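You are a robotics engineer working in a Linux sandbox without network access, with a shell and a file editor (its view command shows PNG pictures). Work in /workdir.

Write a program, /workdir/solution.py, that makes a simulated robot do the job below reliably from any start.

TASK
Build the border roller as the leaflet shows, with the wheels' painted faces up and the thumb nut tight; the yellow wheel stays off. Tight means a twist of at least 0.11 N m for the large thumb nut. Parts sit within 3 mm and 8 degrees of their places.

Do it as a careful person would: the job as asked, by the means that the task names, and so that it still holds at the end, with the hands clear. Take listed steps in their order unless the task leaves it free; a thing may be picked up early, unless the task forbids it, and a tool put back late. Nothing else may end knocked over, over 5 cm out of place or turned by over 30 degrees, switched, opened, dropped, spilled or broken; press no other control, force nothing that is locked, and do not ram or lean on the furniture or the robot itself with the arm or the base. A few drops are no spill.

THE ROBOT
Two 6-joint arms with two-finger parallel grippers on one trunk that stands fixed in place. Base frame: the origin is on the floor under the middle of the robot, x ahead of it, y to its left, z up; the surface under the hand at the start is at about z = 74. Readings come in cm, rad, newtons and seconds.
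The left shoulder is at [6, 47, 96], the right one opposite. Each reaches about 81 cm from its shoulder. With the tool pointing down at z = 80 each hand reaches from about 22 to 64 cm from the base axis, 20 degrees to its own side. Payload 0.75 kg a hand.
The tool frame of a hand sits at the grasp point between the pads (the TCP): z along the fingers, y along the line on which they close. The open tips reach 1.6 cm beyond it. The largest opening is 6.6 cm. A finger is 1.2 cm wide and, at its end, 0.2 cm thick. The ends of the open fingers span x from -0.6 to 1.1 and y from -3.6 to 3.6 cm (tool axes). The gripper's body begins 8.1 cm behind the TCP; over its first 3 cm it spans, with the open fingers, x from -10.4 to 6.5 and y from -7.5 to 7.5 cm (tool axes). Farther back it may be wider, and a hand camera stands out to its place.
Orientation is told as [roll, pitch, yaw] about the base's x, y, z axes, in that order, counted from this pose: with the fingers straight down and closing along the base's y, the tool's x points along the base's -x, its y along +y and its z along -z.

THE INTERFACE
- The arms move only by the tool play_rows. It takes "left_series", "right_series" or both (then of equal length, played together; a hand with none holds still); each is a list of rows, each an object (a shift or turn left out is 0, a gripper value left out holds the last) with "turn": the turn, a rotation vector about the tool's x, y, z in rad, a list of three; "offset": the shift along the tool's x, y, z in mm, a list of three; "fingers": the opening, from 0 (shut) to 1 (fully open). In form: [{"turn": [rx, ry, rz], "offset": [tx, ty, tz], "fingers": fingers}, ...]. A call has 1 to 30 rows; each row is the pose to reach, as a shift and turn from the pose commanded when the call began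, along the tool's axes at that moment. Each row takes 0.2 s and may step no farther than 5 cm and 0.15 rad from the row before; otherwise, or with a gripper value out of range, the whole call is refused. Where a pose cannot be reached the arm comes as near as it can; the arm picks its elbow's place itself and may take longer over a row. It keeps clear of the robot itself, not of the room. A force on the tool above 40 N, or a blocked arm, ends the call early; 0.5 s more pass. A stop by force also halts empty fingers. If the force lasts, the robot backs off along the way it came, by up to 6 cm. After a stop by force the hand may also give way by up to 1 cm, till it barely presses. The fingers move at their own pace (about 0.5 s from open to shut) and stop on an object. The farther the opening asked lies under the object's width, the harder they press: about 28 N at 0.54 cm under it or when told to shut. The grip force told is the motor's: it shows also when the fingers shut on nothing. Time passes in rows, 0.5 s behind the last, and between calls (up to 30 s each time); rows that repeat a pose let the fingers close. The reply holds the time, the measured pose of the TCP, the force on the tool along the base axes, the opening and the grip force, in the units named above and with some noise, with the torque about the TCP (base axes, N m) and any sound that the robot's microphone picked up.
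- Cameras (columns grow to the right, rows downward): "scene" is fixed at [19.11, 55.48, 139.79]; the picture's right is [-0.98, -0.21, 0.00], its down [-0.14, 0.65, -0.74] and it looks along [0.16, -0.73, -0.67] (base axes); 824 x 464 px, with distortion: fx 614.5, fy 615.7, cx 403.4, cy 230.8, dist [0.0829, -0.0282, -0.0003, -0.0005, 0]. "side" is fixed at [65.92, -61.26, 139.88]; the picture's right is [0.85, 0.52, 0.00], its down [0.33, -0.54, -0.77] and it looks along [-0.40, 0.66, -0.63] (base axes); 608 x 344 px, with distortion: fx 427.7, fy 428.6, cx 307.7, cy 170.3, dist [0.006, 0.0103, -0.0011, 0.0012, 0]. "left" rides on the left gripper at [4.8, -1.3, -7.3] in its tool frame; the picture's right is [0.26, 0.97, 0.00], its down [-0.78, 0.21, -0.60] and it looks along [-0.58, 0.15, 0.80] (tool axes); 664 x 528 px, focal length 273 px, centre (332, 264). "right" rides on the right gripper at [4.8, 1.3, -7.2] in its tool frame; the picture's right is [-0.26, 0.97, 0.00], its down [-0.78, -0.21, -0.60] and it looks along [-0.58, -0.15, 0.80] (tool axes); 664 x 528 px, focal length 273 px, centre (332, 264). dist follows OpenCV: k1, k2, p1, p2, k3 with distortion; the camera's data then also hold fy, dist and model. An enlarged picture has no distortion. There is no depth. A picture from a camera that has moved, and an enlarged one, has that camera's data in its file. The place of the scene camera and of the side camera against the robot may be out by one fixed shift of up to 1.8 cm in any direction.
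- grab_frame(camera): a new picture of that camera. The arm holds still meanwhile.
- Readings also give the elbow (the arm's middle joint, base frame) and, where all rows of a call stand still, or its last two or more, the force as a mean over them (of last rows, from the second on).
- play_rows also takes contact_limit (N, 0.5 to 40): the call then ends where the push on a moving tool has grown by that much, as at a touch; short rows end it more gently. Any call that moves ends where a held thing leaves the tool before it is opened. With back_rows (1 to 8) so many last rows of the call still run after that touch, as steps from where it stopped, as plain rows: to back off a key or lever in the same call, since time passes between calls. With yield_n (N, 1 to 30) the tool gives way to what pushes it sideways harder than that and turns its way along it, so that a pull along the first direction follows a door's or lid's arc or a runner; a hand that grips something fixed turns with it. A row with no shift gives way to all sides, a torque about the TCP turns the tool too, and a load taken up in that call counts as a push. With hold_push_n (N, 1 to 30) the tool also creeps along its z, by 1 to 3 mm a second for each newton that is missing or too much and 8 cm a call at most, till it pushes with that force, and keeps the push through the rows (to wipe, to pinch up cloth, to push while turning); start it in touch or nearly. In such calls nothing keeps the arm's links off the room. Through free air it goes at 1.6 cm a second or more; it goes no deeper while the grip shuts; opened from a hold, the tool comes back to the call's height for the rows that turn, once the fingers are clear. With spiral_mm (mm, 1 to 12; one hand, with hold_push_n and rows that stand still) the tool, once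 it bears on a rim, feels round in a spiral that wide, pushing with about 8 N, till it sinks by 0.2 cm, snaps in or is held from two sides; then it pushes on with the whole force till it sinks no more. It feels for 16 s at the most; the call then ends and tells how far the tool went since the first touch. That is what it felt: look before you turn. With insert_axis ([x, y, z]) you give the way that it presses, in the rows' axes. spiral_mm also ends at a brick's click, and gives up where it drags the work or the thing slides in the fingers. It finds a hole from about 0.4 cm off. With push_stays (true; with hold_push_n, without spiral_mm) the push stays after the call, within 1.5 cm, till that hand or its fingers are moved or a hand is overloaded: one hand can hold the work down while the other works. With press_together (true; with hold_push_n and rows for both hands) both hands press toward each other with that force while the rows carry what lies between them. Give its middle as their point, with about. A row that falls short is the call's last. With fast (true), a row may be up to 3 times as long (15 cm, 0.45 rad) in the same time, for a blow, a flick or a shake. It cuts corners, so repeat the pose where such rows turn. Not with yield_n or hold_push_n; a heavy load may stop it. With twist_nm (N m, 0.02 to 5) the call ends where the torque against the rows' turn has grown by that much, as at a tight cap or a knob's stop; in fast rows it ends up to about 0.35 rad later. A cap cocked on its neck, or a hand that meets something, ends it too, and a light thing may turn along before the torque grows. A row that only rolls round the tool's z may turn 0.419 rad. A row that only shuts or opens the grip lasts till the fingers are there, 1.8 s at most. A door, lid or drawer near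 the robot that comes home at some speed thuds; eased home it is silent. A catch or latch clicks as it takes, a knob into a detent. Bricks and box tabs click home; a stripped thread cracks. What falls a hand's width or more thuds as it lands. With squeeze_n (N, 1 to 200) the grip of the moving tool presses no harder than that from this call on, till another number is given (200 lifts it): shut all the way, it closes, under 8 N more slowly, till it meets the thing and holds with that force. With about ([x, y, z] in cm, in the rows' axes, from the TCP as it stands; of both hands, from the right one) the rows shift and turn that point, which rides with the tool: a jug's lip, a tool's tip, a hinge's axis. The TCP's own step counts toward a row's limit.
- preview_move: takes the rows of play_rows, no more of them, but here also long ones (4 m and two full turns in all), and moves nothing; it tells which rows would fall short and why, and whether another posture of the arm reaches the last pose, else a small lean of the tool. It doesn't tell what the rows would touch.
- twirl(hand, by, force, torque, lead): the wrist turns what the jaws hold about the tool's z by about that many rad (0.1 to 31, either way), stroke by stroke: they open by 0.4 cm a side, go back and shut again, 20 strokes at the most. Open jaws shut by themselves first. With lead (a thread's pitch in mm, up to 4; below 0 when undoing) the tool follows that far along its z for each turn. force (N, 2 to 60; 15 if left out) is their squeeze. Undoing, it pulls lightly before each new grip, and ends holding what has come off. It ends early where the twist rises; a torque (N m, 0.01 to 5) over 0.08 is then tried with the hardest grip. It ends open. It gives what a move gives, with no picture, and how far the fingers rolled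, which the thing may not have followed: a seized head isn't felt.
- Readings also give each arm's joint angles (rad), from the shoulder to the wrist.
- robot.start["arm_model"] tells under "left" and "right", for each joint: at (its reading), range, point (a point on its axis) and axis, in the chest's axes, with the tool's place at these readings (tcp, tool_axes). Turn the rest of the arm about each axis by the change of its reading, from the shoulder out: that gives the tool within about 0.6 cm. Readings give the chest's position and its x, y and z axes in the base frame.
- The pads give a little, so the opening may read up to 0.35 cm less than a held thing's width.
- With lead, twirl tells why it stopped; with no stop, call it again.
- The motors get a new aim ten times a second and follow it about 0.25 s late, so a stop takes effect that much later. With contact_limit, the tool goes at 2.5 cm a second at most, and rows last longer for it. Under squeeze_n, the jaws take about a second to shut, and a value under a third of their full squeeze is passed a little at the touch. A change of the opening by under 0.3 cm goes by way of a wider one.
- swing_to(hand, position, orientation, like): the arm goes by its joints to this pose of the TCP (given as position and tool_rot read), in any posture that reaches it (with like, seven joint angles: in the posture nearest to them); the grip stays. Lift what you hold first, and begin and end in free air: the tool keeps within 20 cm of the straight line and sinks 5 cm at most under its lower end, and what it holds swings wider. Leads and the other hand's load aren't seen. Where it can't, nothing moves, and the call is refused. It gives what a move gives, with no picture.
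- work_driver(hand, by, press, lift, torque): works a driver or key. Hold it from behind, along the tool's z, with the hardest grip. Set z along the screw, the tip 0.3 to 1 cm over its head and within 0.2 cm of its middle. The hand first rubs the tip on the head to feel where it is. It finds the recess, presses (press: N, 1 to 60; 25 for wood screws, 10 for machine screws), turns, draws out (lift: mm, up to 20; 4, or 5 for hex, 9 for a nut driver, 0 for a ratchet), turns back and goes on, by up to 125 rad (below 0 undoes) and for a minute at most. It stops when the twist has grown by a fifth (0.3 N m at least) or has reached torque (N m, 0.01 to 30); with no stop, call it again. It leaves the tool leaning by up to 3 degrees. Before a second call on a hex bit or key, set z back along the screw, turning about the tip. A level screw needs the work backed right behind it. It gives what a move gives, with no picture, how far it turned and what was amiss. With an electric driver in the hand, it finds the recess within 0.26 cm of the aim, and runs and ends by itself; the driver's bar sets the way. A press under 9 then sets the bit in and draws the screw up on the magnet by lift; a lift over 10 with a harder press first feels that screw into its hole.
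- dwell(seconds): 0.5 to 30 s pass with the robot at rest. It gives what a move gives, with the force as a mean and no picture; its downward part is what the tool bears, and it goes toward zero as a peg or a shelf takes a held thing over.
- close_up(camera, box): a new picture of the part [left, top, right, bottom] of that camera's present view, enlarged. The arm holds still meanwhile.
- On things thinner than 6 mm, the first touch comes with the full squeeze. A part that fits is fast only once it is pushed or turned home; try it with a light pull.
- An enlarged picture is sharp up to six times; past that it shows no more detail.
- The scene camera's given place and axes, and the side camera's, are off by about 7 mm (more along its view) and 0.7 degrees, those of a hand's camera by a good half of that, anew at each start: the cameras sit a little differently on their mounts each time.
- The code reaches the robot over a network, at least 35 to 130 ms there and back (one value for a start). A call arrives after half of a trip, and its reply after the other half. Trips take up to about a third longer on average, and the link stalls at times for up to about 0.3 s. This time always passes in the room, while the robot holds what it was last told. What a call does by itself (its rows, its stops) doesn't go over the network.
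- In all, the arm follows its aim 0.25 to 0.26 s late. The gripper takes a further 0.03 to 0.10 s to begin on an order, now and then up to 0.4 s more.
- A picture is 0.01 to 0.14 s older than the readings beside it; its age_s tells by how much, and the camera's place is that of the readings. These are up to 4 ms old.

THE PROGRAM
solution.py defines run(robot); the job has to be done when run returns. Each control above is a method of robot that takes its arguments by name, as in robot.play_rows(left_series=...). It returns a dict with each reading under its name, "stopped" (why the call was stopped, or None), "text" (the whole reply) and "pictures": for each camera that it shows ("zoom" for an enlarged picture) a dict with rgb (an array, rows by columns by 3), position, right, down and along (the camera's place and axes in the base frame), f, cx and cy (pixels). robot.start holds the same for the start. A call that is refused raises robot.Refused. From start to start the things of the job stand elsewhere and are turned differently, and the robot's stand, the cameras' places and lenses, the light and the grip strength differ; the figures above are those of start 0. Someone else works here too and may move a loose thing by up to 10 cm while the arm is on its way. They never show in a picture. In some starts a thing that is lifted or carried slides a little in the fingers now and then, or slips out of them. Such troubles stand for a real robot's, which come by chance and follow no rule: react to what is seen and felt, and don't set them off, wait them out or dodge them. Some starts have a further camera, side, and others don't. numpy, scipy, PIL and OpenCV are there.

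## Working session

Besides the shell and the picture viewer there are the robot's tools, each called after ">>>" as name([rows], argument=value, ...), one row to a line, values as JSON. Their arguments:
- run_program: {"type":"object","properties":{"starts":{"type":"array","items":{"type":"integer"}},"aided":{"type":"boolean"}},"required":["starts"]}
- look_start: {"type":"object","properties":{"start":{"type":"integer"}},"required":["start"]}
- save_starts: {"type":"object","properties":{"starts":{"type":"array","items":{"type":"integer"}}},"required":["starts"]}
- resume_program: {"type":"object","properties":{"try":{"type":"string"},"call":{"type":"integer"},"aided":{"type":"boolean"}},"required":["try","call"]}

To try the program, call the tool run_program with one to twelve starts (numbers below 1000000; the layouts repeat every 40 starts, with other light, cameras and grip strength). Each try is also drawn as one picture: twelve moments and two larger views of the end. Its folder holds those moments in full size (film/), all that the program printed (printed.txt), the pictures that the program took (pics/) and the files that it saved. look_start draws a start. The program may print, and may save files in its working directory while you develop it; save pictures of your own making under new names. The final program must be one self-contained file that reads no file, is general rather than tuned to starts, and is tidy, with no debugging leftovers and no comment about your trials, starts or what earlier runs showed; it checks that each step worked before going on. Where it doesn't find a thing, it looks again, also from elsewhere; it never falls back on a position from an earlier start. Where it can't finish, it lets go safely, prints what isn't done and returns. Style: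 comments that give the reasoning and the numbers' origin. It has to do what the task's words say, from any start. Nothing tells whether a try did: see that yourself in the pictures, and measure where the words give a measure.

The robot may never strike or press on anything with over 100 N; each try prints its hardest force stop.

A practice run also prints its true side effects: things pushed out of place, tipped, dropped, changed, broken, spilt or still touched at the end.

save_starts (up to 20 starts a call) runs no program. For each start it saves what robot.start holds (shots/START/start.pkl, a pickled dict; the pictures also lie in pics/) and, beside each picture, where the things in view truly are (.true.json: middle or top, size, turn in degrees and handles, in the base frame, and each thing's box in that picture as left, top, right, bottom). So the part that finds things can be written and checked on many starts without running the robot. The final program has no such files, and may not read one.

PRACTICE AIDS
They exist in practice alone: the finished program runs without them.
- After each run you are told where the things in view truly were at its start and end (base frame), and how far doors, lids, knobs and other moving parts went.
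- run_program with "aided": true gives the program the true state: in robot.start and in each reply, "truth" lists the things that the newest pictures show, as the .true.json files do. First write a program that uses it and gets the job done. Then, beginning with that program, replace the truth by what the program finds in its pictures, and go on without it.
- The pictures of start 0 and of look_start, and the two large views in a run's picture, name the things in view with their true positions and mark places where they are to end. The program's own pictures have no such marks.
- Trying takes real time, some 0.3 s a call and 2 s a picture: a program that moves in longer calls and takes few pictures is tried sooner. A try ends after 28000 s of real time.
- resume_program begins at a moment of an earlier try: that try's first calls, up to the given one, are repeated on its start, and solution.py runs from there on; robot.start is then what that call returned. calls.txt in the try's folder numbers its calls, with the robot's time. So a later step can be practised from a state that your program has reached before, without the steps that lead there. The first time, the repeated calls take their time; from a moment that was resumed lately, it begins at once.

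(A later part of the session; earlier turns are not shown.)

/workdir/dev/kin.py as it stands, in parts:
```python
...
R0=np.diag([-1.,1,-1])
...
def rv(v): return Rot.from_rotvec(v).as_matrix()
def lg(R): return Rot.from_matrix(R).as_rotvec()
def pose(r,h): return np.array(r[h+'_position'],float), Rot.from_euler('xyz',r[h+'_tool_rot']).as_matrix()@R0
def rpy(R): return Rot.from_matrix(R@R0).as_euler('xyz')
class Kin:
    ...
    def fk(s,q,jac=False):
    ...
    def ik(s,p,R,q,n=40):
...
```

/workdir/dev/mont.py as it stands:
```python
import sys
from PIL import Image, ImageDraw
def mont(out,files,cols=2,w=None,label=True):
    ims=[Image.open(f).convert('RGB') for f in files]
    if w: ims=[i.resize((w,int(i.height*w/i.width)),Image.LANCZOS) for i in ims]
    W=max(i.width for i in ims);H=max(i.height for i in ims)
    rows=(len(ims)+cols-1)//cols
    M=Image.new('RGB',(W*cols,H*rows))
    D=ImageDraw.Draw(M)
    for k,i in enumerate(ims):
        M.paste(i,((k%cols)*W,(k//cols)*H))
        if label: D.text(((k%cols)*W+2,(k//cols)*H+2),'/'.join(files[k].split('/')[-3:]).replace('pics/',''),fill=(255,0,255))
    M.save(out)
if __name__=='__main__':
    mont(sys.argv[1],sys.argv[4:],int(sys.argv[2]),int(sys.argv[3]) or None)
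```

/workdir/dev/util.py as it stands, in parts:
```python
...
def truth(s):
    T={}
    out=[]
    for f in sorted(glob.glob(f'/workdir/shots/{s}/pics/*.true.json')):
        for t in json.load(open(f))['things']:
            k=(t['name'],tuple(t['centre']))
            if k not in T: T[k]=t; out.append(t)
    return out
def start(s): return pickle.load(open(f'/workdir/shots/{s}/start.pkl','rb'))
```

```bash
cd /workdir; python3 dev/mont.py dev/m.png 4 480 $(ls runs/005_start1/pics/*_left.png | tail -13) $(ls runs/005_start1/pics/*_right.png | tail -3); python3 - <<'E'
import sys;sys.path.insert(0,'dev')
from kin import *;from util import *
np.set_printoptions(precision=1,suppress=True,linewidth=200)
for s in (1,20):
  L=pickle.load(open(f'runs/005_start{s}/log.pkl','rb'));st=start(s)
  K={h:Kin(st,h) for h in('left','right')}
  for h in ['left']:
    for e in L:
      if e['tag']=='step' and s==1 or e['tag']=='swing' and e['h']==h:
        q=np.array(e['r'][h+'_joint angles'])[J]
        qc=K[h].ik(*e['cmd'][h],q)[0]
        p,R=pose(e['r'],h);pf,Rf=K[h].fk(q)
        print(e['tag'],e.get('s',''),(q-qc)*1000,'dp',(p-e['cmd'][h][0])*10,'fk',(p-pf)*10,lg(R@Rf.T)*1000)
E
```

```text
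swing  [ 5.4 25.4 -4.8 -3.   6.1  7.6] dp [ 0.7 -1.9 -6. ] fk [-0.3 -0.1 -0.7] [ 0.6  1.3 -0.1]
swing  [-2.8 -0.6 17.4 -0.1 -8.3 -1.4] dp [ 0.2  2.2 -5. ] fk [ 0.1  0.3 -0.7] [1.4 0.4 1.5]
swing  [-3.8 46.1 -4.7 -0.   9.2 -1.3] dp [  1.3   1.5 -20.5] fk [-0.   0.2 -0.4] [1.3 0.7 1.6]
swing  [ 4.7  2.  17.4 -0.   4.2 -1.3] dp [-4.8  3.2 -6.8] fk [ 0.1  0.4 -0.6] [1.2 0.8 1.6]
swing  [ 1.8  9.1  9.2 -0.8  0.8 -2. ] dp [-2.3  2.2 -7.4] fk [-0.1  0.4  0.2] [-0.2  0.7  1.6]
swing  [ 1.5  9.3  6.8 -2.2  0.9  4.5] dp [-1.4  2.3 -7.4] fk [ 0.1  0.7 -0.4] [1.1 0.4 0.1]
swing  [ 1.8 47.7 -0.9 -0.5  4.2 -3. ] dp [ -2.3   2.5 -25.7] fk [ 0.2  0.4 -0.6] [-0.2 -0.2  0.2]
swing  [ 1.6 42.8  4.9 -1.5  1.3  9.5] dp [ -2.5   3.1 -24.6] fk [ 0.1  0.3 -0.3] [1.2 1.1 1.4]
swing  [ 2.1 47.3 -0.6  1.8  3.4 -9. ] dp [ -2.9   1.5 -27. ] fk [ 0.1  0.1 -0.1] [ 0.2 -0.2  0.7]
swing  [ 2.2 36.7 -1.6  0.  -4.5  5.6] dp [ -0.3  -0.5 -14.6] fk [ 0.   0.4 -0.2] [0.2 0.4 1.6]
swing  [-2.  35.  -6.3 -1.3  0.2  5.2] dp [ 1.7 -0.3 -9.9] fk [-0.   0.6 -0.1] [-0.  -0.7  2.5]
swing  [-1.   1.2 17.4 -2.7 -3.7 -2. ] dp [-1.   4.4 -6.1] fk [-0.2  0.2 -0.5] [ 0.2  1.  -0.9]
swing  [ 4.8  7.7  9.  -3.  -1.1  7.7] dp [-2.5 -0.2 -6.9] fk [ 0.  -0.  -0.4] [0.3 1.7 1.4]
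swing  [-3.3 16.   2.4 -0.   2.2 -1.3] dp [ 0.4  2.6 -9.1] fk [-0.1  0.2  0.1] [0.4 0.2 0.6]
swing  [ 5.4 22.4 -0.8 -2.  -5.9  2.6] dp [ 1.8 -2.4 -6.3] fk [-0.2  0.2 -0.6] [ 0.2  0.4 -0.2]
swing  [-0.9  5.  14.9 -2.   3.6  0.7] dp [-2.8  3.7 -6.8] fk [0.2 0.3 0.3] [-0.4 -0.5  1.8]
step 5 [-3.4  7.  10.9 -3.  -1.4 -4.3] dp [-0.7  3.4 -6.9] fk [-0.1 -0.1  0. ] [-0.4 -0.4 -0.6]
step 10 [-2.9 11.   3.9 -1.   4.6 -0.3] dp [-1.1  3.1 -7.1] fk [-0.3  0.3 -0.1] [ 0.7 -0.1 -0.3]
step 15 [-3.4  6.   8.9 -5.  -0.4 -4.3] dp [-0.5  3.3 -6. ] fk [-0.4 -0.3 -0.1] [-0.1  0.5  0.6]
step 20 [-3.9 11.   2.9 -1.   4.6 -7.3] dp [-0.7  3.3 -7.1] fk [-0.4  0.2 -0.4] [ 1.8  0.1 -0.2]
step 25 [-1.4  6.   7.9 -4.  -2.4 -1.3] dp [-0.5  2.6 -6. ] fk [-0.1  0.3 -0.4] [1.9 1.  0.6]
step 30 [-3.9  8.   7.9 -0.   1.6 -6.3] dp [-0.6  3.6 -6.9] fk [ 0.1  0.4 -0.4] [0.9 0.2 0. ]
step 35 [-2.4  7.   9.9 -5.  -3.4 -8.3] dp [ 0.1  3.3 -6.4] fk [0.2 0.3 0.3] [ 0.1 -0.6  1. ]
step 40 [ 0.1  5.  10.9 -9.  -3.4 -4.3] dp [-0.8  3.2 -6.5] fk [-0.2  0.5 -0.6] [0.5 2.5 2.2]
step 35 [ 2.6 12.   0.9 -4.   5.6  0.7] dp [-2.1  1.1 -6.8] fk [-0.2  0.3 -0.1] [-0.2  1.8  2.3]
step 30 [ 1.1 19.   0.9  1.   1.6  3.7] dp [-2.  -0.4 -9.9] fk [-0.3 -0.7  0.5] [-1.8 -0.7  0. ]
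step 25 [ 0.6 24.  -4.1  6.   4.6  5.7] dp [ -2.6  -0.6 -11.6] fk [-0.7 -0.2 -0. ] [ 0.2  1.7 -0. ]
step 20 [ 3.1 29.  -2.1  3.   6.6  1.7] dp [ -3.1  -0.1 -14.3] fk [0.2 0.2 0.5] [-0.2 -1.2  1.5]
step 15 [ 1.6 34.   4.9  1.  -0.4  6.7] dp [ -3.5   0.7 -19.2] fk [-0.5 -0.3  0.4] [-0.9 -0.5 -1. ]
step 10 [ 4.1 37.  -0.1 -1.   4.6  4.7] dp [ -4.1   0.  -20.5] fk [-0.6 -0.2 -0.9] [-0.5  0.8 -0.3]
step 5 [ 3.6 42.   1.9 -0.   2.6  7.7] dp [ -3.9   0.3 -23.3] fk [-0.2 -0.2 -0.4] [-0.4  0.7  1.1]
step 0 [ 2.1 47.  -3.1  2.   7.6  2.7] dp [ -4.    0.5 -24.6] fk [-0.5 -0.3 -0.5] [ 0.9 -0.2  0.4]
step -5 [ 1.6 50.  -2.1  7.   5.6  5.7] dp [ -4.    0.4 -26.9] fk [-0.   0.2 -0.9] [ 0.2  0.4 -0.6]
step -10 [ 2.1 50.  -2.1  3.   4.6  1.7] dp [ -4.    0.1 -26.4] fk [-0.6 -0.4 -0.4] [1.2 0.8 0.5]
step -15 [ 2.6 50.  -4.1 -1.   6.6  5.7] dp [ -3.1   0.4 -25.8] fk [-0.2 -0.3 -0.3] [-0.  -0.9  0.6]
step -20 [ 2.1 50.  -5.1  3.   9.6 -0.3] dp [ -3.6   0.7 -24.6] fk [-0.1  0.2  0.6] [-1.3 -1.5 -0.2]
step -25 [ 2.6 48.   1.9  1.   4.6  2.7] dp [ -3.7   1.  -25.7] fk [0.2 0.1 0.5] [ 0.2 -2.9 -1.2]
step -30 [ 2.1 47.   1.9  4.   5.6  4.7] dp [ -3.9   1.1 -25.8] fk [ 0.2  0.4 -0.2] [-0.8 -1.   1.3]
step -35 [ 4.6 47.  -1.1  2.   7.6  2.7] dp [ -4.1   0.  -25.3] fk [ 0.2  0.3 -0.5] [-0.4 -0.6  1.3]
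step -40 [ 5.1 47.   0.9 -0.   5.6  7.7] dp [ -4.3   0.3 -24.9] fk [0.  0.4 0.4] [ 0.2 -1.4 -0.4]
step -35 [ 2.6 40.   7.9 -3.   0.6  2.7] dp [ -3.3   2.  -23.9] fk [ 0.2  0.4 -0.2] [ 0.2 -1.3 -0.7]
step -30 [ 0.1 35.  12.9 -7.  -4.4 -2.3] dp [ -2.1   3.4 -22.7] fk [ 0.1  0.1 -0.2] [-1.3 -0.   0.2]
step -25 [-2.4 30.  17.9 -1.  -9.4 -4.3] dp [ -2.2   3.5 -21.2] fk [0.  0.1 0.1] [-1.2  0.5  0.5]
step -20 [-1.9 25.  16.9 -4.  -9.4 -5.3] dp [ -1.5   3.6 -18.6] fk [ 0.   0.2 -0.2] [ 1.   0.2 -0.9]
step -15 [-4.4 20.   6.9 -6.   1.6 -3.3] dp [ -0.1   4.  -12.5] fk [-0.  -0.5  0.2] [-2.4 -0.6 -1.6]
step -10 [-2.9 15.   7.9 -6.  -3.4 -6.3] dp [  0.3   3.5 -10.8] fk [ 0.1  0.2 -0.4] [ 1.   0.7 -0.3]
step -5 [-2.4 10.   5.9 -9.  -0.4 -1.3] dp [ 0.   3.1 -7.6] fk [-0.4 -0.4 -0.5] [-0.3 -0.7 -0.7]
step 0 [-2.9  7.  10.9 -2.  -5.4 -6.3] dp [-0.4  2.6 -7.3] fk [-0.1 -0.  -0.3] [-1.9  0.7  1.9]
step 30 [ 0.1  7.   9.9 -9.  -1.4 -3.3] dp [-1.   2.9 -6.4] fk [-0.2  0.1  0.3] [-0.2 -1.3 -0.3]
step -30 [ 5.1 53.  -6.1  6.  12.6  9.7] dp [ -4.9  -1.5 -25.9] fk [ 0.2 -0.5  0.6] [-1.4 -1.6 -1.2]
step 30 [  0.1  -6.   35.9  -4.  -14.4  -1.3] dp [-3.6  4.3 -7.4] fk [ 0.1  0.4 -0. ] [-0.5 -1.3  1. ]
step -30 [ 5.1 42.   8.9  4.   5.6  9.7] dp [ -6.7   0.4 -25.8] fk [-0.5  0.  -0.8] [1.2 0.1 0.2]
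step 0 [ -2.9  10.   35.9  -5.  -13.4  -2.3] dp [ -3.9   5.7 -16.3] fk [-0.3 -0.3 -0.4] [ 0.4  0.2 -1.7]
swing  [ 2.6 22.5 -2.9  2.   1.8  3.8] dp [ 0.7 -1.7 -5.5] fk [-0.4  0.3 -0.4] [2.7 2.5 1.4]
swing  [-5.3 10.2  7.8 -0.  -1.5 -2.1] dp [ 1.1  1.5 -5.8] fk [-0.5 -0.2  0.4] [ 0.1 -0.9  0.3]
swing  [-4.3 45.8 -4.2  3.   6.9 -1.1] dp [  1.1   1.  -20.2] fk [-0.1  0.2 -0.1] [1.4 0.8 1.6]
swing  [ 3.2  2.7 17.  -0.   5.7 -1.1] dp [-4.3  3.3 -6.3] fk [ 0.1 -0.2  0.1] [-1.2 -0.8  1.5]
swing  [  1.3  12.2   2.1   2.2   2.7 -11.9] dp [-1.8  1.  -7.6] fk [ 0.   0.4 -0.5] [0.9 0.9 2.1]
swing  [-1.  11.8  4.8  2.7  0.3 -0.5] dp [-1.4  1.1 -8.2] fk [-0.4 -0.3 -0.5] [ 1.3 -0.6  1.3]
swing  [-0.8 49.7 -3.8 -0.5  8.  -5.1] dp [ -1.7   2.6 -24.9] fk [-0.3 -0.4  0.4] [-1.6 -1.7  0.1]
swing  [-1.1 42.5  6.6  0.5 -1.2 -0.6] dp [ -2.    3.  -24.6] fk [-0.3 -0.3 -0. ] [ 0.4 -0.7  0.7]
swing  [  1.4  43.3   4.5   1.8   1.2 -10.2] dp [ -3.1   1.9 -26.7] fk [ 0.1 -0.4 -0.4] [ 1.6 -0.8  0.4]
swing  [ 3.6 38.6 -1.5 -0.  -4.7  5.8] dp [ -0.6  -1.1 -15. ] fk [0.1 0.2 0.2] [-1.1 -0.9  0.6]
swing  [-3.8 34.6 -5.7  0.7  1.9  3.2] dp [  1.5  -0.1 -10.3] fk [-0.1  0.2 -0.4] [-0.3 -0.1  1.8]
swing  [-3.5  1.1 17.7  1.3 -9.  -1.8] dp [ 0.2  3.5 -6. ] fk [ 0.2 -0.  -0.4] [ 1.2 -1.5 -0. ]
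swing  [ 2.3  6.7 11.  -0.  -1.3  2.9] dp [-2.3  0.7 -7. ] fk [ 0.1  0.1 -0.5] [0.1 0.7 1.5]
swing  [-2.8  9.7  3.  -2.   3.7  0.9] dp [ 0.3  2.  -6.4] fk [-0.2 -0.6 -0.4] [-0.4 -0.2 -0.2]
swing  [ 2.6 27.5 -4.9 -0.  -3.2 -2.2] dp [ 2.1 -2.7 -6.1] fk [-0.7  0.  -0.2] [ 0.9  1.3 -0.5]
swing  [-3.3  3.1 16.8 -0.   1.5  0.9] dp [-2.7  4.  -7.4] fk [-0.3 -0.1 -0.8] [0.9 1.3 1.5]
```

View /workdir/dev/m.png

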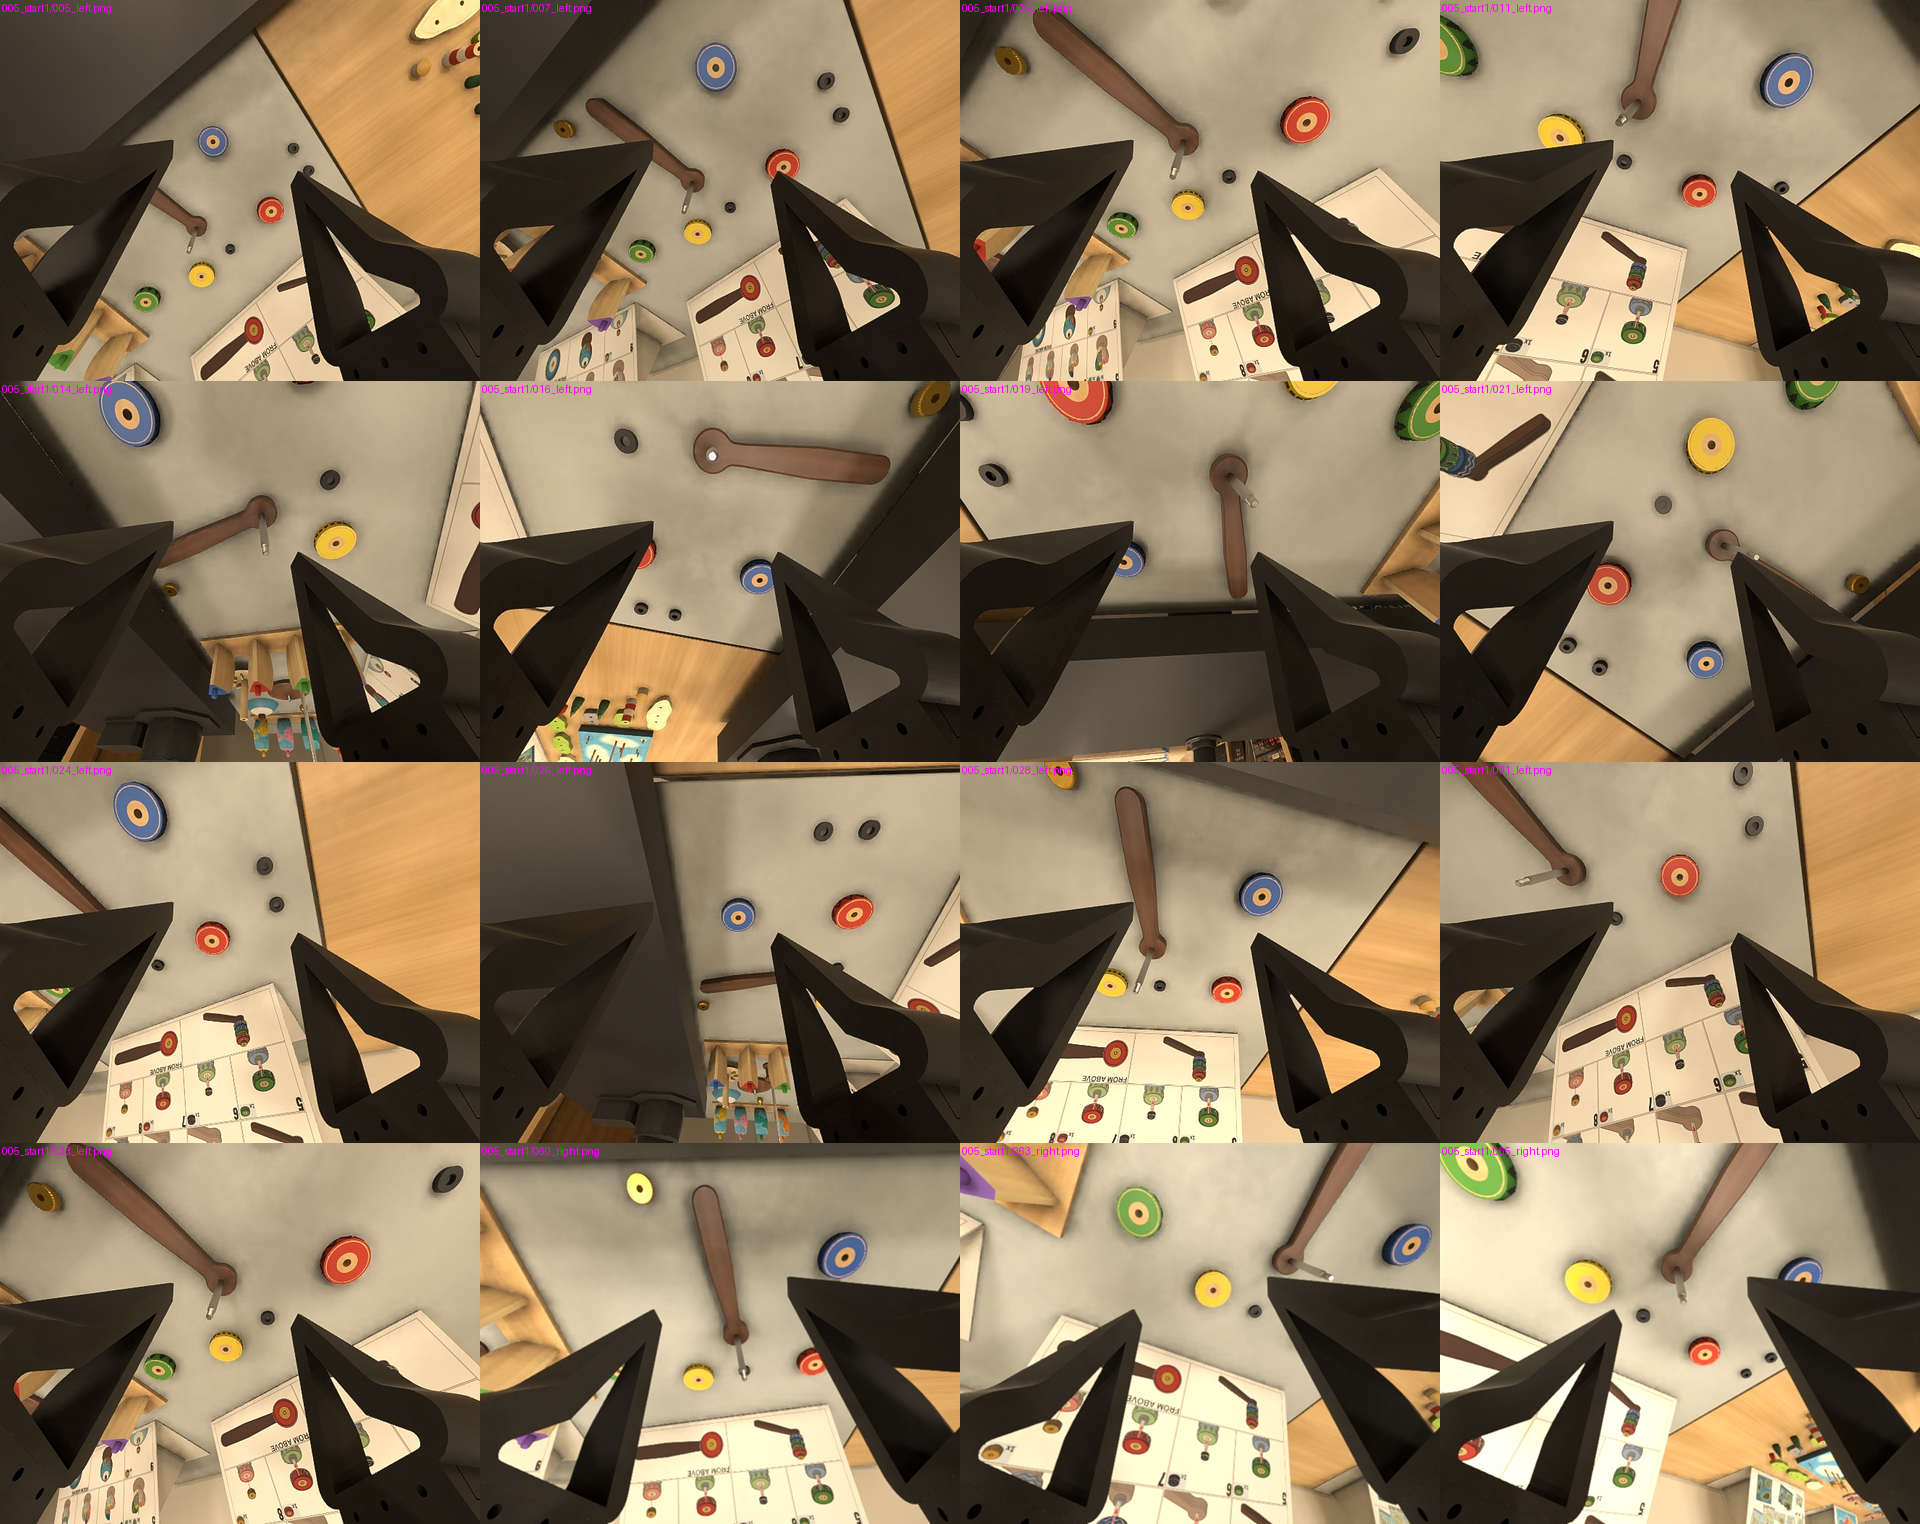

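```bash
cd /workdir; cat > dev/pnp.py <<'E'
import sys;sys.path.insert(0,'/workdir/dev')
from kin import *;from util import *
import cv2
from scipy.optimize import least_squares
from scipy import ndimage as ndi
from PIL import Image
def loadpic(f):
    p=json.load(open(f[:-4]+'.json'));p={k:(np.array(v) if isinstance(v,list) else v) for k,v in p.items()}
    p['rgb']=np.array(Image.open(f).convert('RGB'));return p
def camR(p): return Rot.from_matrix(np.array([p['right'],p['down'],p['along']]).T).as_matrix()
def proj(p,X,R=None,c=None):
    R=camR(p) if R is None else R;c=p['position'] if c is None else c
    d=(np.asarray(X)-c)@R
    return np.stack([p['cx']+p['f']*d[...,0]/d[...,2],p['cy']+p['f']*d[...,1]/d[...,2]],-1)
def hubs(rgb):
    hsv=cv2.cvtColor(rgb,cv2.COLOR_RGB2HSV).astype(float);H=hsv[...,0]*2;S=hsv[...,1]/255;V=hsv[...,2]
    M={'red':((H<16)|(H>340))&(S>.55)&(V>80),'green':(H>65)&(H<150)&(S>.3),'blue':(H>195)&(H<250)&(S>.2),'yellow':(H>41)&(H<62)&(S>.6)}
    out=[]
    for k,m in M.items():
        cs,hi=cv2.findContours(m.astype(np.uint8),cv2.RETR_CCOMP,cv2.CHAIN_APPROX_NONE)
        for c,h in zip(cs,hi[0] if hi is not None else []):
            if h[3]>=0 and len(c)>20:
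                e=cv2.fitEllipse(c);a=cv2.contourArea(c)
                if abs(a/(np.pi*e[1][0]*e[1][1]/4)-1)<.06 and a>50: out.append((k,np.array(e[0]),e[1],c[:,0].astype(float)))
    return out
def solve(p,T):
    W={t['name'].split()[0]:np.array(t['centre'])+[0,0,.8] for t in T if 'wheel' in t['name']}
    obs={}
    for k,c,ax,pts in hubs(p['rgb']):
        if (W[k]-p['position'])@p['along']<5: continue
        u=proj(p,W[k]);sz=2*p['f']/((W[k]-p['position'])@p['along'])
        if np.linalg.norm(u-c)<45 and .6<max(ax)/sz<1.5: obs[k]=(c,pts)
    return W,obs
if __name__=='__main__':
  np.set_printoptions(precision=1,suppress=True,linewidth=200)
  out=[]
  for s in (1,20,22):
    L=pickle.load(open(f'/workdir/runs/005_start{s}/log.pkl','rb'));T=truth(s)
    import glob
    for h in('left','right'):
      fs=sorted(glob.glob(f'/workdir/runs/005_start{s}/pics/*_{h}.png'))[1:]
      es=[(L[i-1],e) for i,e in enumerate(L) if e['tag']=='pic' and e['h']==h]
      for f,(sw,e) in zip(fs,es):
        p=loadpic(f);W,obs=solve(p,T)
        R=camR(p);c=p['position']
        pt,Rt=pose(sw['r'],h)
        pairs=[(W[k],obs[k][0]) for k in obs]
        if len(pairs)<2: continue
        g=cv2.cvtColor(p['rgb'],cv2.COLOR_RGB2GRAY).astype(float)
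        def res(x): 
            D=rv(x[3:]);return np.r_[np.concatenate([proj(p,X,D@R,pt+D@(c-pt)+x[:3])-u for X,u in pairs]),x[:3]*.3,x[3:]*3]
        x=least_squares(res,np.zeros(6)).x
        for t in T:
            if 'spacer' in t['name']:
                X=np.array(t['centre']);D=rv(x[3:]);u=proj(p,X,D@R,pt+D@(c-pt)+x[:3])
                d=(X-c)@p['along'];rad=p['f']/d*1.15
                if d<5 or not(30<u[0]<630 and 30<u[1]<500):continue
                w=g[int(u[1])-28:int(u[1])+29,int(u[0])-28:int(u[0])+29]
                lab,n=ndi.label(ndi.binary_fill_holes(w<.62*np.percentile(w,70)))
                for i in range(1,n+1):
                    m=lab==i
                    if m[0].any() or m[-1].any() or m[:,0].any() or m[:,-1].any():continue
                    cy,cx=ndi.center_of_mass(m)
                    if .5<m.sum()/(np.pi*rad**2)<1.6 and np.hypot(cx-28,cy-28)<14: pairs.append((X,np.array([int(u[0])-28+cx,int(u[1])-28+cy])))
        if len(pairs)<4: continue
        o=least_squares(res,np.zeros(6));x=o.x
        q=np.array(sw['r'][h+'_joint angles'])[J]
        a=np.arctan2(pt[1]-(47 if h=='left' else -47),pt[0]-6);A=rv([0,0,a])
        print(s,h[0],len(pairs),'rms%.1f'%np.std(o.fun),'q',np.round(q*57.3),'rad/tan/z mm',A.T@x[:3]*10,'deg',A.T@x[3:]*57.3,'tool',Rt.T@x[3:]*57.3)
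        out.append((s,h,q,pt,Rt,p['position'],R,pairs,x))
  pickle.dump(out,open('/workdir/dev/pnp.pkl','wb'))
E
python3 dev/pnp.py
```

```text
1 l 6 rms0.1 q [ 55.  30.  58.   0. 115.  -0.] rad/tan/z mm [-3.1  1.9  5.9] deg [-1.8  0.1  4.4] tool [ 3.5  0.1 -3.3]
1 l 6 rms0.2 q [56. 30. 67.  0. 92. -0.] rad/tan/z mm [-2.7  4.4  6.5] deg [-3.6  0.6  5.2] tool [ 4.3  0.6 -4.6]
1 l 5 rms0.1 q [56. 39. 59.  0. 83. -0.] rad/tan/z mm [-7.5  1.   2.5] deg [-2.8 -0.5  5.2] tool [ 2.9 -0.5 -5.2]
1 l 6 rms0.3 q [ 51.  32.  80.   0.  46. 166.] rad/tan/z mm [0.3 0.2 5.8] deg [-4.  -0.5  5.6] tool [-1.3  0.9 -6.7]
1 l 4 rms0.2 q [ 55.  -0. 112.  -0.  70. -57.] rad/tan/z mm [-6.   8.1  2.9] deg [-4.1 -0.9  5.4] tool [ 1.6 -4.  -5.3]
1 l 4 rms0.1 q [65. 28. 78. -0. 75. 57.] rad/tan/z mm [-4.8 -5.   3.7] deg [-2.8 -0.   5.9] tool [ 1.6  2.4 -5.9]
1 l 5 rms0.1 q [56. 40. 58.  0. 83. -0.] rad/tan/z mm [-8.1  0.6  2.3] deg [-2.6 -0.7  5.2] tool [ 2.7 -0.7 -5.2]
1 r 5 rms0.1 q [56. 39. 59. -0. 84.  0.] rad/tan/z mm [0.4 3.5 5.7] deg [ 4.6 -0.7  5.3] tool [-4.5 -0.7 -5.4]
1 r 5 rms0.1 q [56. 40. 58.  0. 83. -0.] rad/tan/z mm [0.6 3.1 4.4] deg [ 4.7 -0.9  5.4] tool [-4.6 -0.9 -5.5]
20 l 4 rms0.1 q [ 55.  31.  57.   0. 116.  -0.] rad/tan/z mm [-2.7 -2.5  7.8] deg [ 1.3 -1.  -1.2] tool [-1.6 -1.   0.6]
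20 l 5 rms0.1 q [56. 30. 67.  0. 92. -0.] rad/tan/z mm [-2.2 -5.8  6.7] deg [ 2.1 -0.7 -1.3] tool [-2.3 -0.7  1. ]
20 l 4 rms0.1 q [56. 40. 58.  0. 83. 68.] rad/tan/z mm [ 1.7 -9.5  8.2] deg [ 1.3 -0.9 -1.8] tool [ 0.4 -1.5  1.8]
20 l 5 rms0.3 q [ 51.  31.  80.   0.  46. 166.] rad/tan/z mm [ 8.6 -5.  10.3] deg [ 2.1 -1.1 -1.8] tool [1.4 0.7 2.5]
20 l 4 rms0.1 q [42. 14. 98.  0. 70.  0.] rad/tan/z mm [-3.7 -5.7  9. ] deg [ 2.1 -0.3 -1.7] tool [-2.1 -0.3  1.6]
20 l 4 rms0.1 q [ 55.  -0. 112.   0.  70. -57.] rad/tan/z mm [0.8 1.9 9.6] deg [ 2.  -0.4 -1.6] tool [-1.4  1.6  1.5]
20 l 4 rms0.1 q [65. 28. 78.  0. 75. 57.] rad/tan/z mm [ 2.3 -8.3 10.9] deg [ 1.  -0.4 -2. ] tool [-0.2 -1.   2. ]
20 l 4 rms0.1 q [43. 40. 52.  0. 95.  0.] rad/tan/z mm [ 1.9 -4.8 10.2] deg [ 1.8  1.1 -0.9] tool [-1.9  1.1  0.7]
20 r 6 rms0.2 q [ 55.  30.  58.   0. 115.   0.] rad/tan/z mm [-3.5 -7.7 -5.8] deg [0.3 1.  2.5] tool [ 0.7  1.  -2.4]
20 r 6 rms0.2 q [56. 30. 67.  0. 92.  0.] rad/tan/z mm [-2.5 -8.2 -5. ] deg [-0.2  1.2  2.5] tool [ 0.6  1.2 -2.5]
20 r 5 rms0.1 q [56. 39. 59. -0. 84.  0.] rad/tan/z mm [-1.9 -7.2 -5.1] deg [-0.8  1.3  2.3] tool [ 0.9  1.3 -2.3]
20 r 4 rms0.3 q [  51.   32.   80.   -0.   46. -166.] rad/tan/z mm [-1.4  2.2 -5.9] deg [-0.8  0.7  2.5] tool [ 0.  -0.7 -2.6]
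20 r 5 rms0.2 q [42. 14. 98.  0. 70. -0.] rad/tan/z mm [-1.1 -7.1 -6.8] deg [-0.6  0.8  2.3] tool [ 0.7  0.8 -2.3]
20 r 5 rms0.2 q [56. 40. 58. -0. 83.  0.] rad/tan/z mm [-1.7 -7.3 -4.9] deg [-0.7  1.3  2.3] tool [ 0.8  1.3 -2.2]
22 l 6 rms0.1 q [ 55.  30.  58.   0. 115.   0.] rad/tan/z mm [ 0.3  6.3 -8.2] deg [ 3.8 -1.4  0.7] tool [-3.2 -1.4 -2.2]
22 l 5 rms0.2 q [56. 30. 67.  0. 92.  0.] rad/tan/z mm [ 2.2  4.2 -9.1] deg [ 3.7 -1.6  0.6] tool [-3.5 -1.7 -1.2]
22 l 4 rms0.1 q [56. 39. 59. -0. 83.  0.] rad/tan/z mm [  1.5   0.7 -10.6] deg [ 4.2 -2.2  0.6] tool [-4.2 -2.2 -0.7]
22 l 4 rms0.1 q [ 56.  39.  59.  -0.  83. -69.] rad/tan/z mm [ 6.4 -0.2 -8.4] deg [ 3.2 -2.   0.6] tool [-3.   2.2 -0.7]
22 l 4 rms0.2 q [  56.   37.   67.   -0.   74. -143.] rad/tan/z mm [  6.6  -3.2 -10.2] deg [ 1.8 -1.2  0.4] tool [ 0.7  2.1 -0.3]
22 l 6 rms0.3 q [ 51.  31.  80.   0.  46. 166.] rad/tan/z mm [ 6.3 -9.8 -7. ] deg [ 1.9 -0.8 -0.5] tool [1.7 0.4 1.2]
22 l 6 rms0.2 q [ 55.  -1. 112.  -0.  70. -57.] rad/tan/z mm [ 6.2  3.5 -9.8] deg [ 3.  -2.  -0.1] tool [-3.3  1.4  0. ]
22 l 4 rms0.2 q [56. 39. 58.  0. 83.  0.] rad/tan/z mm [  1.5   0.6 -10.4] deg [ 4.1 -2.3  0.6] tool [-4.1 -2.3 -0.6]
22 r 5 rms0.1 q [ 55.  30.  58.   0. 116.   0.] rad/tan/z mm [-1.1 -7.1  3.1] deg [-2.6  2.2  0.4] tool [2.6 2.2 0.6]
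22 r 4 rms0.1 q [56. 30. 67. -0. 92.  0.] rad/tan/z mm [-1.7 -8.2  3.2] deg [-2.6  2.4  0.6] tool [ 2.7  2.4 -0.2]
22 r 4 rms0.1 q [56. 39. 59. -0. 84. -0.] rad/tan/z mm [-2.4 -7.8  2.5] deg [-2.7  2.4  0.6] tool [ 2.7  2.4 -0.5]
22 r 4 rms0.1 q [ 56.  39.  58.  -0.  83. -68.] rad/tan/z mm [ 1.3 -7.2  3.1] deg [-1.6  2.7  0.9] tool [-2.   2.5 -0.8]
22 r 4 rms0.2 q [  51.   32.   79.   -0.   46. -166.] rad/tan/z mm [-8.5  4.5  1.2] deg [-3.5  1.7  1. ] tool [-3.2 -0.9 -2.3]
22 r 4 rms0.1 q [ 55.  -1. 112.  -0.  70. -57.] rad/tan/z mm [ 0.9 -8.4  5.9] deg [-1.6  2.9  1. ] tool [-1.5  3.  -0.9]
22 r 4 rms0.1 q [56. 41. 57. -0. 84.  0.] rad/tan/z mm [-2.4 -8.3  3.2] deg [-2.7  2.3  0.6] tool [ 2.7  2.3 -0.5]
```

```bash
cd /workdir; cat > dev/fit1.py <<'E'
from pnp import *
np.set_printoptions(precision=2,suppress=True,linewidth=200)
D=pickle.load(open('/workdir/dev/pnp.pkl','rb'))
for s in (1,20,22):
  for h in('left','right'):
    d=[e for e in D if e[0]==s and e[1]==h]
    if len(d)<5: continue
    K=Kin(start(s),h)
    Ls=list({tuple(X) for e in d for X,u in e[7]})
    def res(x,pr=True):
        r=[]
        for _,_,q,pt,Rt,c,R,pairs,_ in d:
            p0,R0_=K.fk(q);p1,R1=K.fk(q+x[:6])
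            Dm=R1@R0_.T
            c2=p1+Dm@(c-p0)+Dm@Rt@x[6:9];R2=Dm@R@rv(x[9:12])
            P=dict(f=272.7*(1+x[12]),cx=332+x[13],cy=264+x[14])
            r+=[proj(P,X+x[15:].reshape(-1,3)[Ls.index(tuple(X))],R2,c2)-u for X,u in pairs]
        r=np.concatenate(r)
        return np.r_[r,x[:6]*2,x[6:9]*.5,x[9:12]*20,x[12]*300,x[13:15]*1,x[15:]*8] if pr else r
    o=least_squares(res,np.zeros(15+3*len(Ls)));x=o.x
    print(s,h,len(d),'rms',np.std(res(x,False)).round(2),'dq',x[:6]*57.3,'cam mm',x[6:9]*10,'deg',x[9:12]*57.3,x[12:15])
E
cd dev; python3 fit1.py
```

```text
1 left 7 rms 0.2 dq [-1.15  0.03  0.29  3.13 -0.33  3.52] cam mm [ 5.56  1.22 -5.02] deg [-0.09  0.18 -0.19] [-0.   -0.23 -0.01]
20 left 8 rms 0.25 dq [ 0.88  0.49 -0.72 -1.86 -0.45 -0.61] cam mm [ 7.77 -1.35 -7.18] deg [ 0.17 -0.26  0.06] [-0.   -0.48 -0.04]
20 right 6 rms 0.14 dq [-0.34  0.45 -0.57 -0.01  1.34 -2.69] cam mm [-1.43 -4.49  3.6 ] deg [ 0.05 -0.49 -0.26] [ 0.   -0.03 -0.08]
22 left 8 rms 0.19 dq [ 1.33  0.07  0.05 -3.08 -1.22  2.11] cam mm [1.28 2.81 9.09] deg [-0.53  0.3   0.14] [-0.   -0.33 -0.07]
22 right 7 rms 0.34 dq [ 0.06 -0.21  0.32 -1.93  1.67 -0.12] cam mm [-3.5  -4.35 -3.02] deg [ 0.3  -0.02 -0.04] [ 0.   -0.03  0.16]
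```

```bash
cd /workdir; cat > dev/exp3.py <<'E'
import pickle,time
np.set_printoptions(precision=1,suppress=True,linewidth=200)
def run(robot):
    st=robot.start
    K={h:Kin(st,h) for h in('left','right')}
    cmd={};out={'left':[],'right':[]};last={}
    def Rof(h,p,yaw,lean,side=0):
        sh=K[h].pt[1];a=np.arctan2(p[1]-sh[1],p[0]-sh[0])
        return rv([0,0,a])@rv([0,-lean,0])@rv([side,0,0])@rv([0,0,yaw])@R0
    def swing(h,p,R):
        r=robot.swing_to(hand=h,position=list(map(float,p)),orientation=list(map(float,rpy(R))))
        cmd[h]=(np.array(p,float),R);return r
    P={'left':np.array([48,14,95.]),'right':np.array([48,-14,95.])}
    for h in P: r=swing(h,P[h],Rof(h,P[h],0,0))
    A={h:Rof(h,P[h],0,0)@R0 for h in P}
    def step(d,tag='',n=1):
        kw={}
        for h in K:
            pc,Rc=cmd[h];p=pc+A[h]@np.array(d[h])/10
            kw[h+'_series']=[{'offset':list(map(float,Rc.T@(p-pc)*10*min(1,(i+1)/n)))} for i in range(n)]
            cmd[h]=(p,Rc)
        r=robot.play_rows(**kw)
        for h in K:
            p,R=pose(r,h);q=np.array(r[h+'_joint angles'])[J];qf=K[h].ik(p,R,q)[0];qc=K[h].ik(*cmd[h],q)[0]
            out[h].append(f"{np.array(d[h])} move {A[h].T@(p-last.get(h,p))*10} err {A[h].T@(p-cmd[h][0])*10} eq {(qf-qc)[[0,1,2,4]]*1000} t{r['clock']}")
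            last[h]=p
    both=lambda d,**k:step({'left':d,'right':d},**k)
    both([0,0,-50],n=5);both([0,0,0]);both([0,0,0])
    for i in range(12): step({'left':[0,0,-.5],'right':[0,0,-2]})
    for i in range(12): step({'left':[0,.5,0],'right':[.5,0,0]})
    for i in range(16): step({'left':[0,-.5,0],'right':[-.5,0,0]})
    both([-20,0,0]);both([0,0,0]);both([0,0,0]);both([20,0,0]);both([0,0,0]);both([0,0,0])
    both([0,20,0],n=4);both([0,0,0]);both([0,-20,0],n=4);both([0,0,0])
    both([0,0,50],n=5);both([0,0,0]);both([0,0,-50],n=10);both([0,0,0])
    for h in out: print(h);print('\n'.join(out[h]))
E
cat dev/kin.py dev/exp3.py > solution.py
```

```text
(no output)
```

>>> run_program(starts=[1], aided=true)

```text
start 1: the program ran to its end; ended at 56 s after 59 calls; force stops 0; side effects: none; picture: runs/006_start1/film.png
truly, at the start (base frame, cm): roller handle middle [29.1, -2.5, 79.1], turned -168.0 degrees; black spacer middle [36.4, 22.5, 74.4], turned -176.0 degrees; blue wave wheel middle [26.6, 11.6, 74.8], turned -114.0 degrees; black spacer middle [41.6, 22.5, 74.4], turned -121.0 degrees; green tree wheel middle [43.0, -19.4, 74.8], turned 126.0 degrees; black spacer middle [45.1, 0.9, 74.4], turned 92.0 degrees; red hill wheel middle [43.3, 12.2, 74.8], turned -27.0 degrees; large thumb nut middle [19.6, -10.5, 74.7], turned -16.0 degrees; red globe segment middle [30.6, -30.3, 79.9], turned -90.0 degrees; green globe segment middle [38.8, -30.3, 79.9], turned -90.0 degrees; blue globe segment middle [22.4, -30.3, 79.9], turned -90.0 degrees; purple globe segment middle [47.0, -30.3, 79.9], turned -90.0 degrees; yellow road wheel middle [45.7, -7.0, 74.8], turned -129.0 degrees; drying board middle [34.7, -30.0, 74.9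], turned -90.0 degrees; globe pillar middle [38.2, -40.5, 84.0], turned 180.0 degrees; south cap middle [24.7, -43.0, 79.3], turned -90.0 degrees
truly, at the end (base frame, cm): roller handle middle [29.1, -2.5, 79.1], turned -168.0 degrees; black spacer middle [36.4, 22.5, 74.4], turned -176.0 degrees; blue wave wheel middle [26.6, 11.6, 74.8], turned -114.0 degrees; black spacer middle [41.6, 22.5, 74.4], turned -121.0 degrees; green tree wheel middle [43.0, -19.4, 74.8], turned 126.0 degrees; black spacer middle [45.1, 0.9, 74.4], turned 92.0 degrees; red hill wheel middle [43.3, 12.2, 74.8], turned -27.0 degrees; large thumb nut middle [19.6, -10.5, 74.7], turned -16.0 degrees; yellow road wheel middle [45.7, -7.0, 74.8], turned -129.0 degrees; purple globe segment middle [47.0, -30.3, 79.9], turned -90.0 degrees; green globe segment middle [38.8, -30.3, 79.9], turned -90.0 degrees; leaflet middle [67.7, -1.3, 87.3], turned -82.0 degrees; drying board middle [34.7, -30.0, 74.9], turned -90.0 degrees; red globe segment middle [30.6, -30.3, 79.9], turned -90.0 degrees; globe pillar middle [38.2, -40.5, 84.0], turned 180.0 degrees; blue globe segment middle [22.4, -30.3, 79.9], turned -90.0 degrees
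5  0.   0. ] move [0. 0. 0.] err [-2.4  0.3 -6.6] eq [ 1.2  8.2  7.6 -1.7] t29.2
[-0.5  0.   0. ] move [-0.1  0.1 -0.2] err [-2.   0.3 -6.8] eq [ 1.3 11.8  1.5  2.7] t30.1
[-0.5  0.   0. ] move [-1.  -0.1 -1.6] err [-2.5  0.2 -8.4] eq [ 1.1 14.   3.1  1.9] t30.9
[-0.5  0.   0. ] move [-0.4  0.  -0.5] err [-2.3  0.2 -8.9] eq [ 1.1 16.8 -0.3  4.5] t31.8
[-0.5  0.   0. ] move [-0.2 -0.1 -0.2] err [-2.   0.1 -9.1] eq [ 0.9 18.2 -2.2  5. ] t32.6
[-0.5  0.   0. ] move [-0.9  0.2 -1.5] err [ -2.4   0.3 -10.6] eq [ 1.3 19.9 -0.1  3.2] t33.5
[-0.5  0.   0. ] move [-0.1 -0.  -0.2] err [ -2.    0.3 -10.8] eq [ 1.3 23.2 -5.6  7.3] t34.3
[-0.5  0.   0. ] move [-0.1 -0.  -0.2] err [ -1.7   0.3 -11. ] eq [ 1.2 24.9 -8.   8.1] t35.1
[-0.5  0.   0. ] move [-1.1 -0.4 -2. ] err [ -2.3  -0.1 -13. ] eq [ 0.5 25.5 -2.1  2.6] t36.0
[-0.5  0.   0. ] move [-1.5  0.2 -1.8] err [ -3.3   0.  -14.8] eq [ 0.8 28.2 -0.8  4.6] t36.8
[-0.5  0.   0. ] move [-0.8 -0.  -1.2] err [ -3.6   0.  -16. ] eq [ 0.7 29.3  1.5  2.2] t37.6
[-0.5  0.   0. ] move [-0.9 -0.  -1.3] err [ -4.   -0.  -17.3] eq [ 0.6 30.7  3.5  0.8] t38.5
[-0.5  0.   0. ] move [-0.1 -0.  -0.2] err [ -3.6  -0.  -17.5] eq [ 0.6 32.4  1.1  1.5] t39.3
[-0.5  0.   0. ] move [ 0.   0.  -0.1] err [ -3.1  -0.  -17.6] eq [ 0.6 34.5 -2.4  2.9] t40.2
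[-20   0   0] move [-21.2   0.2  -7.2] err [ -4.4   0.1 -24.8] eq [ 0.9 50.1 -2.6  1.6] t41.0
[0 0 0] move [-1.3  0.1 -0.3] err [ -5.7   0.2 -25.1] eq [ 1.2 47.3  3.6  0.1] t41.9
[0 0 0] move [-0.1 -0.1  0.1] err [ -5.7   0.2 -25. ] eq [ 1.  47.   3.9  0.2] t42.7
[20  0  0] move [19.2 -0.2 17.5] err [-6.5 -0.  -7.5] eq [  0.7  -6.9  38.6 -17.7] t43.5
[0 0 0] move [0.6 0.  0. ] err [-5.9 -0.  -7.5] eq [  0.7  -4.4  34.  -15.6] t44.4
[0 0 0] move [ 0.2 -0.   0.1] err [-5.7 -0.1 -7.4] eq [  0.6  -3.7  32.3 -14.6] t45.2
[ 0 20  0] move [ 0.9 18.  -0.5] err [-4.8 -2.1 -7.9] eq [-3.1  1.7 24.2 -9.8] t46.7
[0 0 0] move [0.1 0.1 0.1] err [-4.7 -2.  -7.8] eq [-2.9  1.8 23.6 -9.4] t47.5
[  0 -20   0] move [  0.6 -16.4   0.7] err [-4.1  1.6 -7.1] eq [ 3.8  3.8 17.6 -5.4] t48.9
[0 0 0] move [ 0.1 -0.1  0.1] err [-4.   1.6 -7. ] eq [ 3.7  4.  16.9 -4.9] t49.8
[ 0  0 50] move [-2.3 -0.2 26.4] err [ -6.4   1.3 -30.6] eq [  3.2  42.5  27.6 -12.1] t51.4
[0 0 0] move [ 0.2 -0.   0.7] err [ -6.1   1.3 -29.9] eq [ 3.1 42.9 24.5 -9.4] t52.3
[  0   0 -50] move [  6.   -0.6 -21.9] err [-0.1  0.7 -1.8] eq [ 2.1  7.1 -6.9  6.7] t54.9
[0 0 0] move [-0.1 -0.1 -0.4] err [-0.1  0.7 -2.2] eq [ 2.   7.3 -5.8  5.5] t55.8
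```

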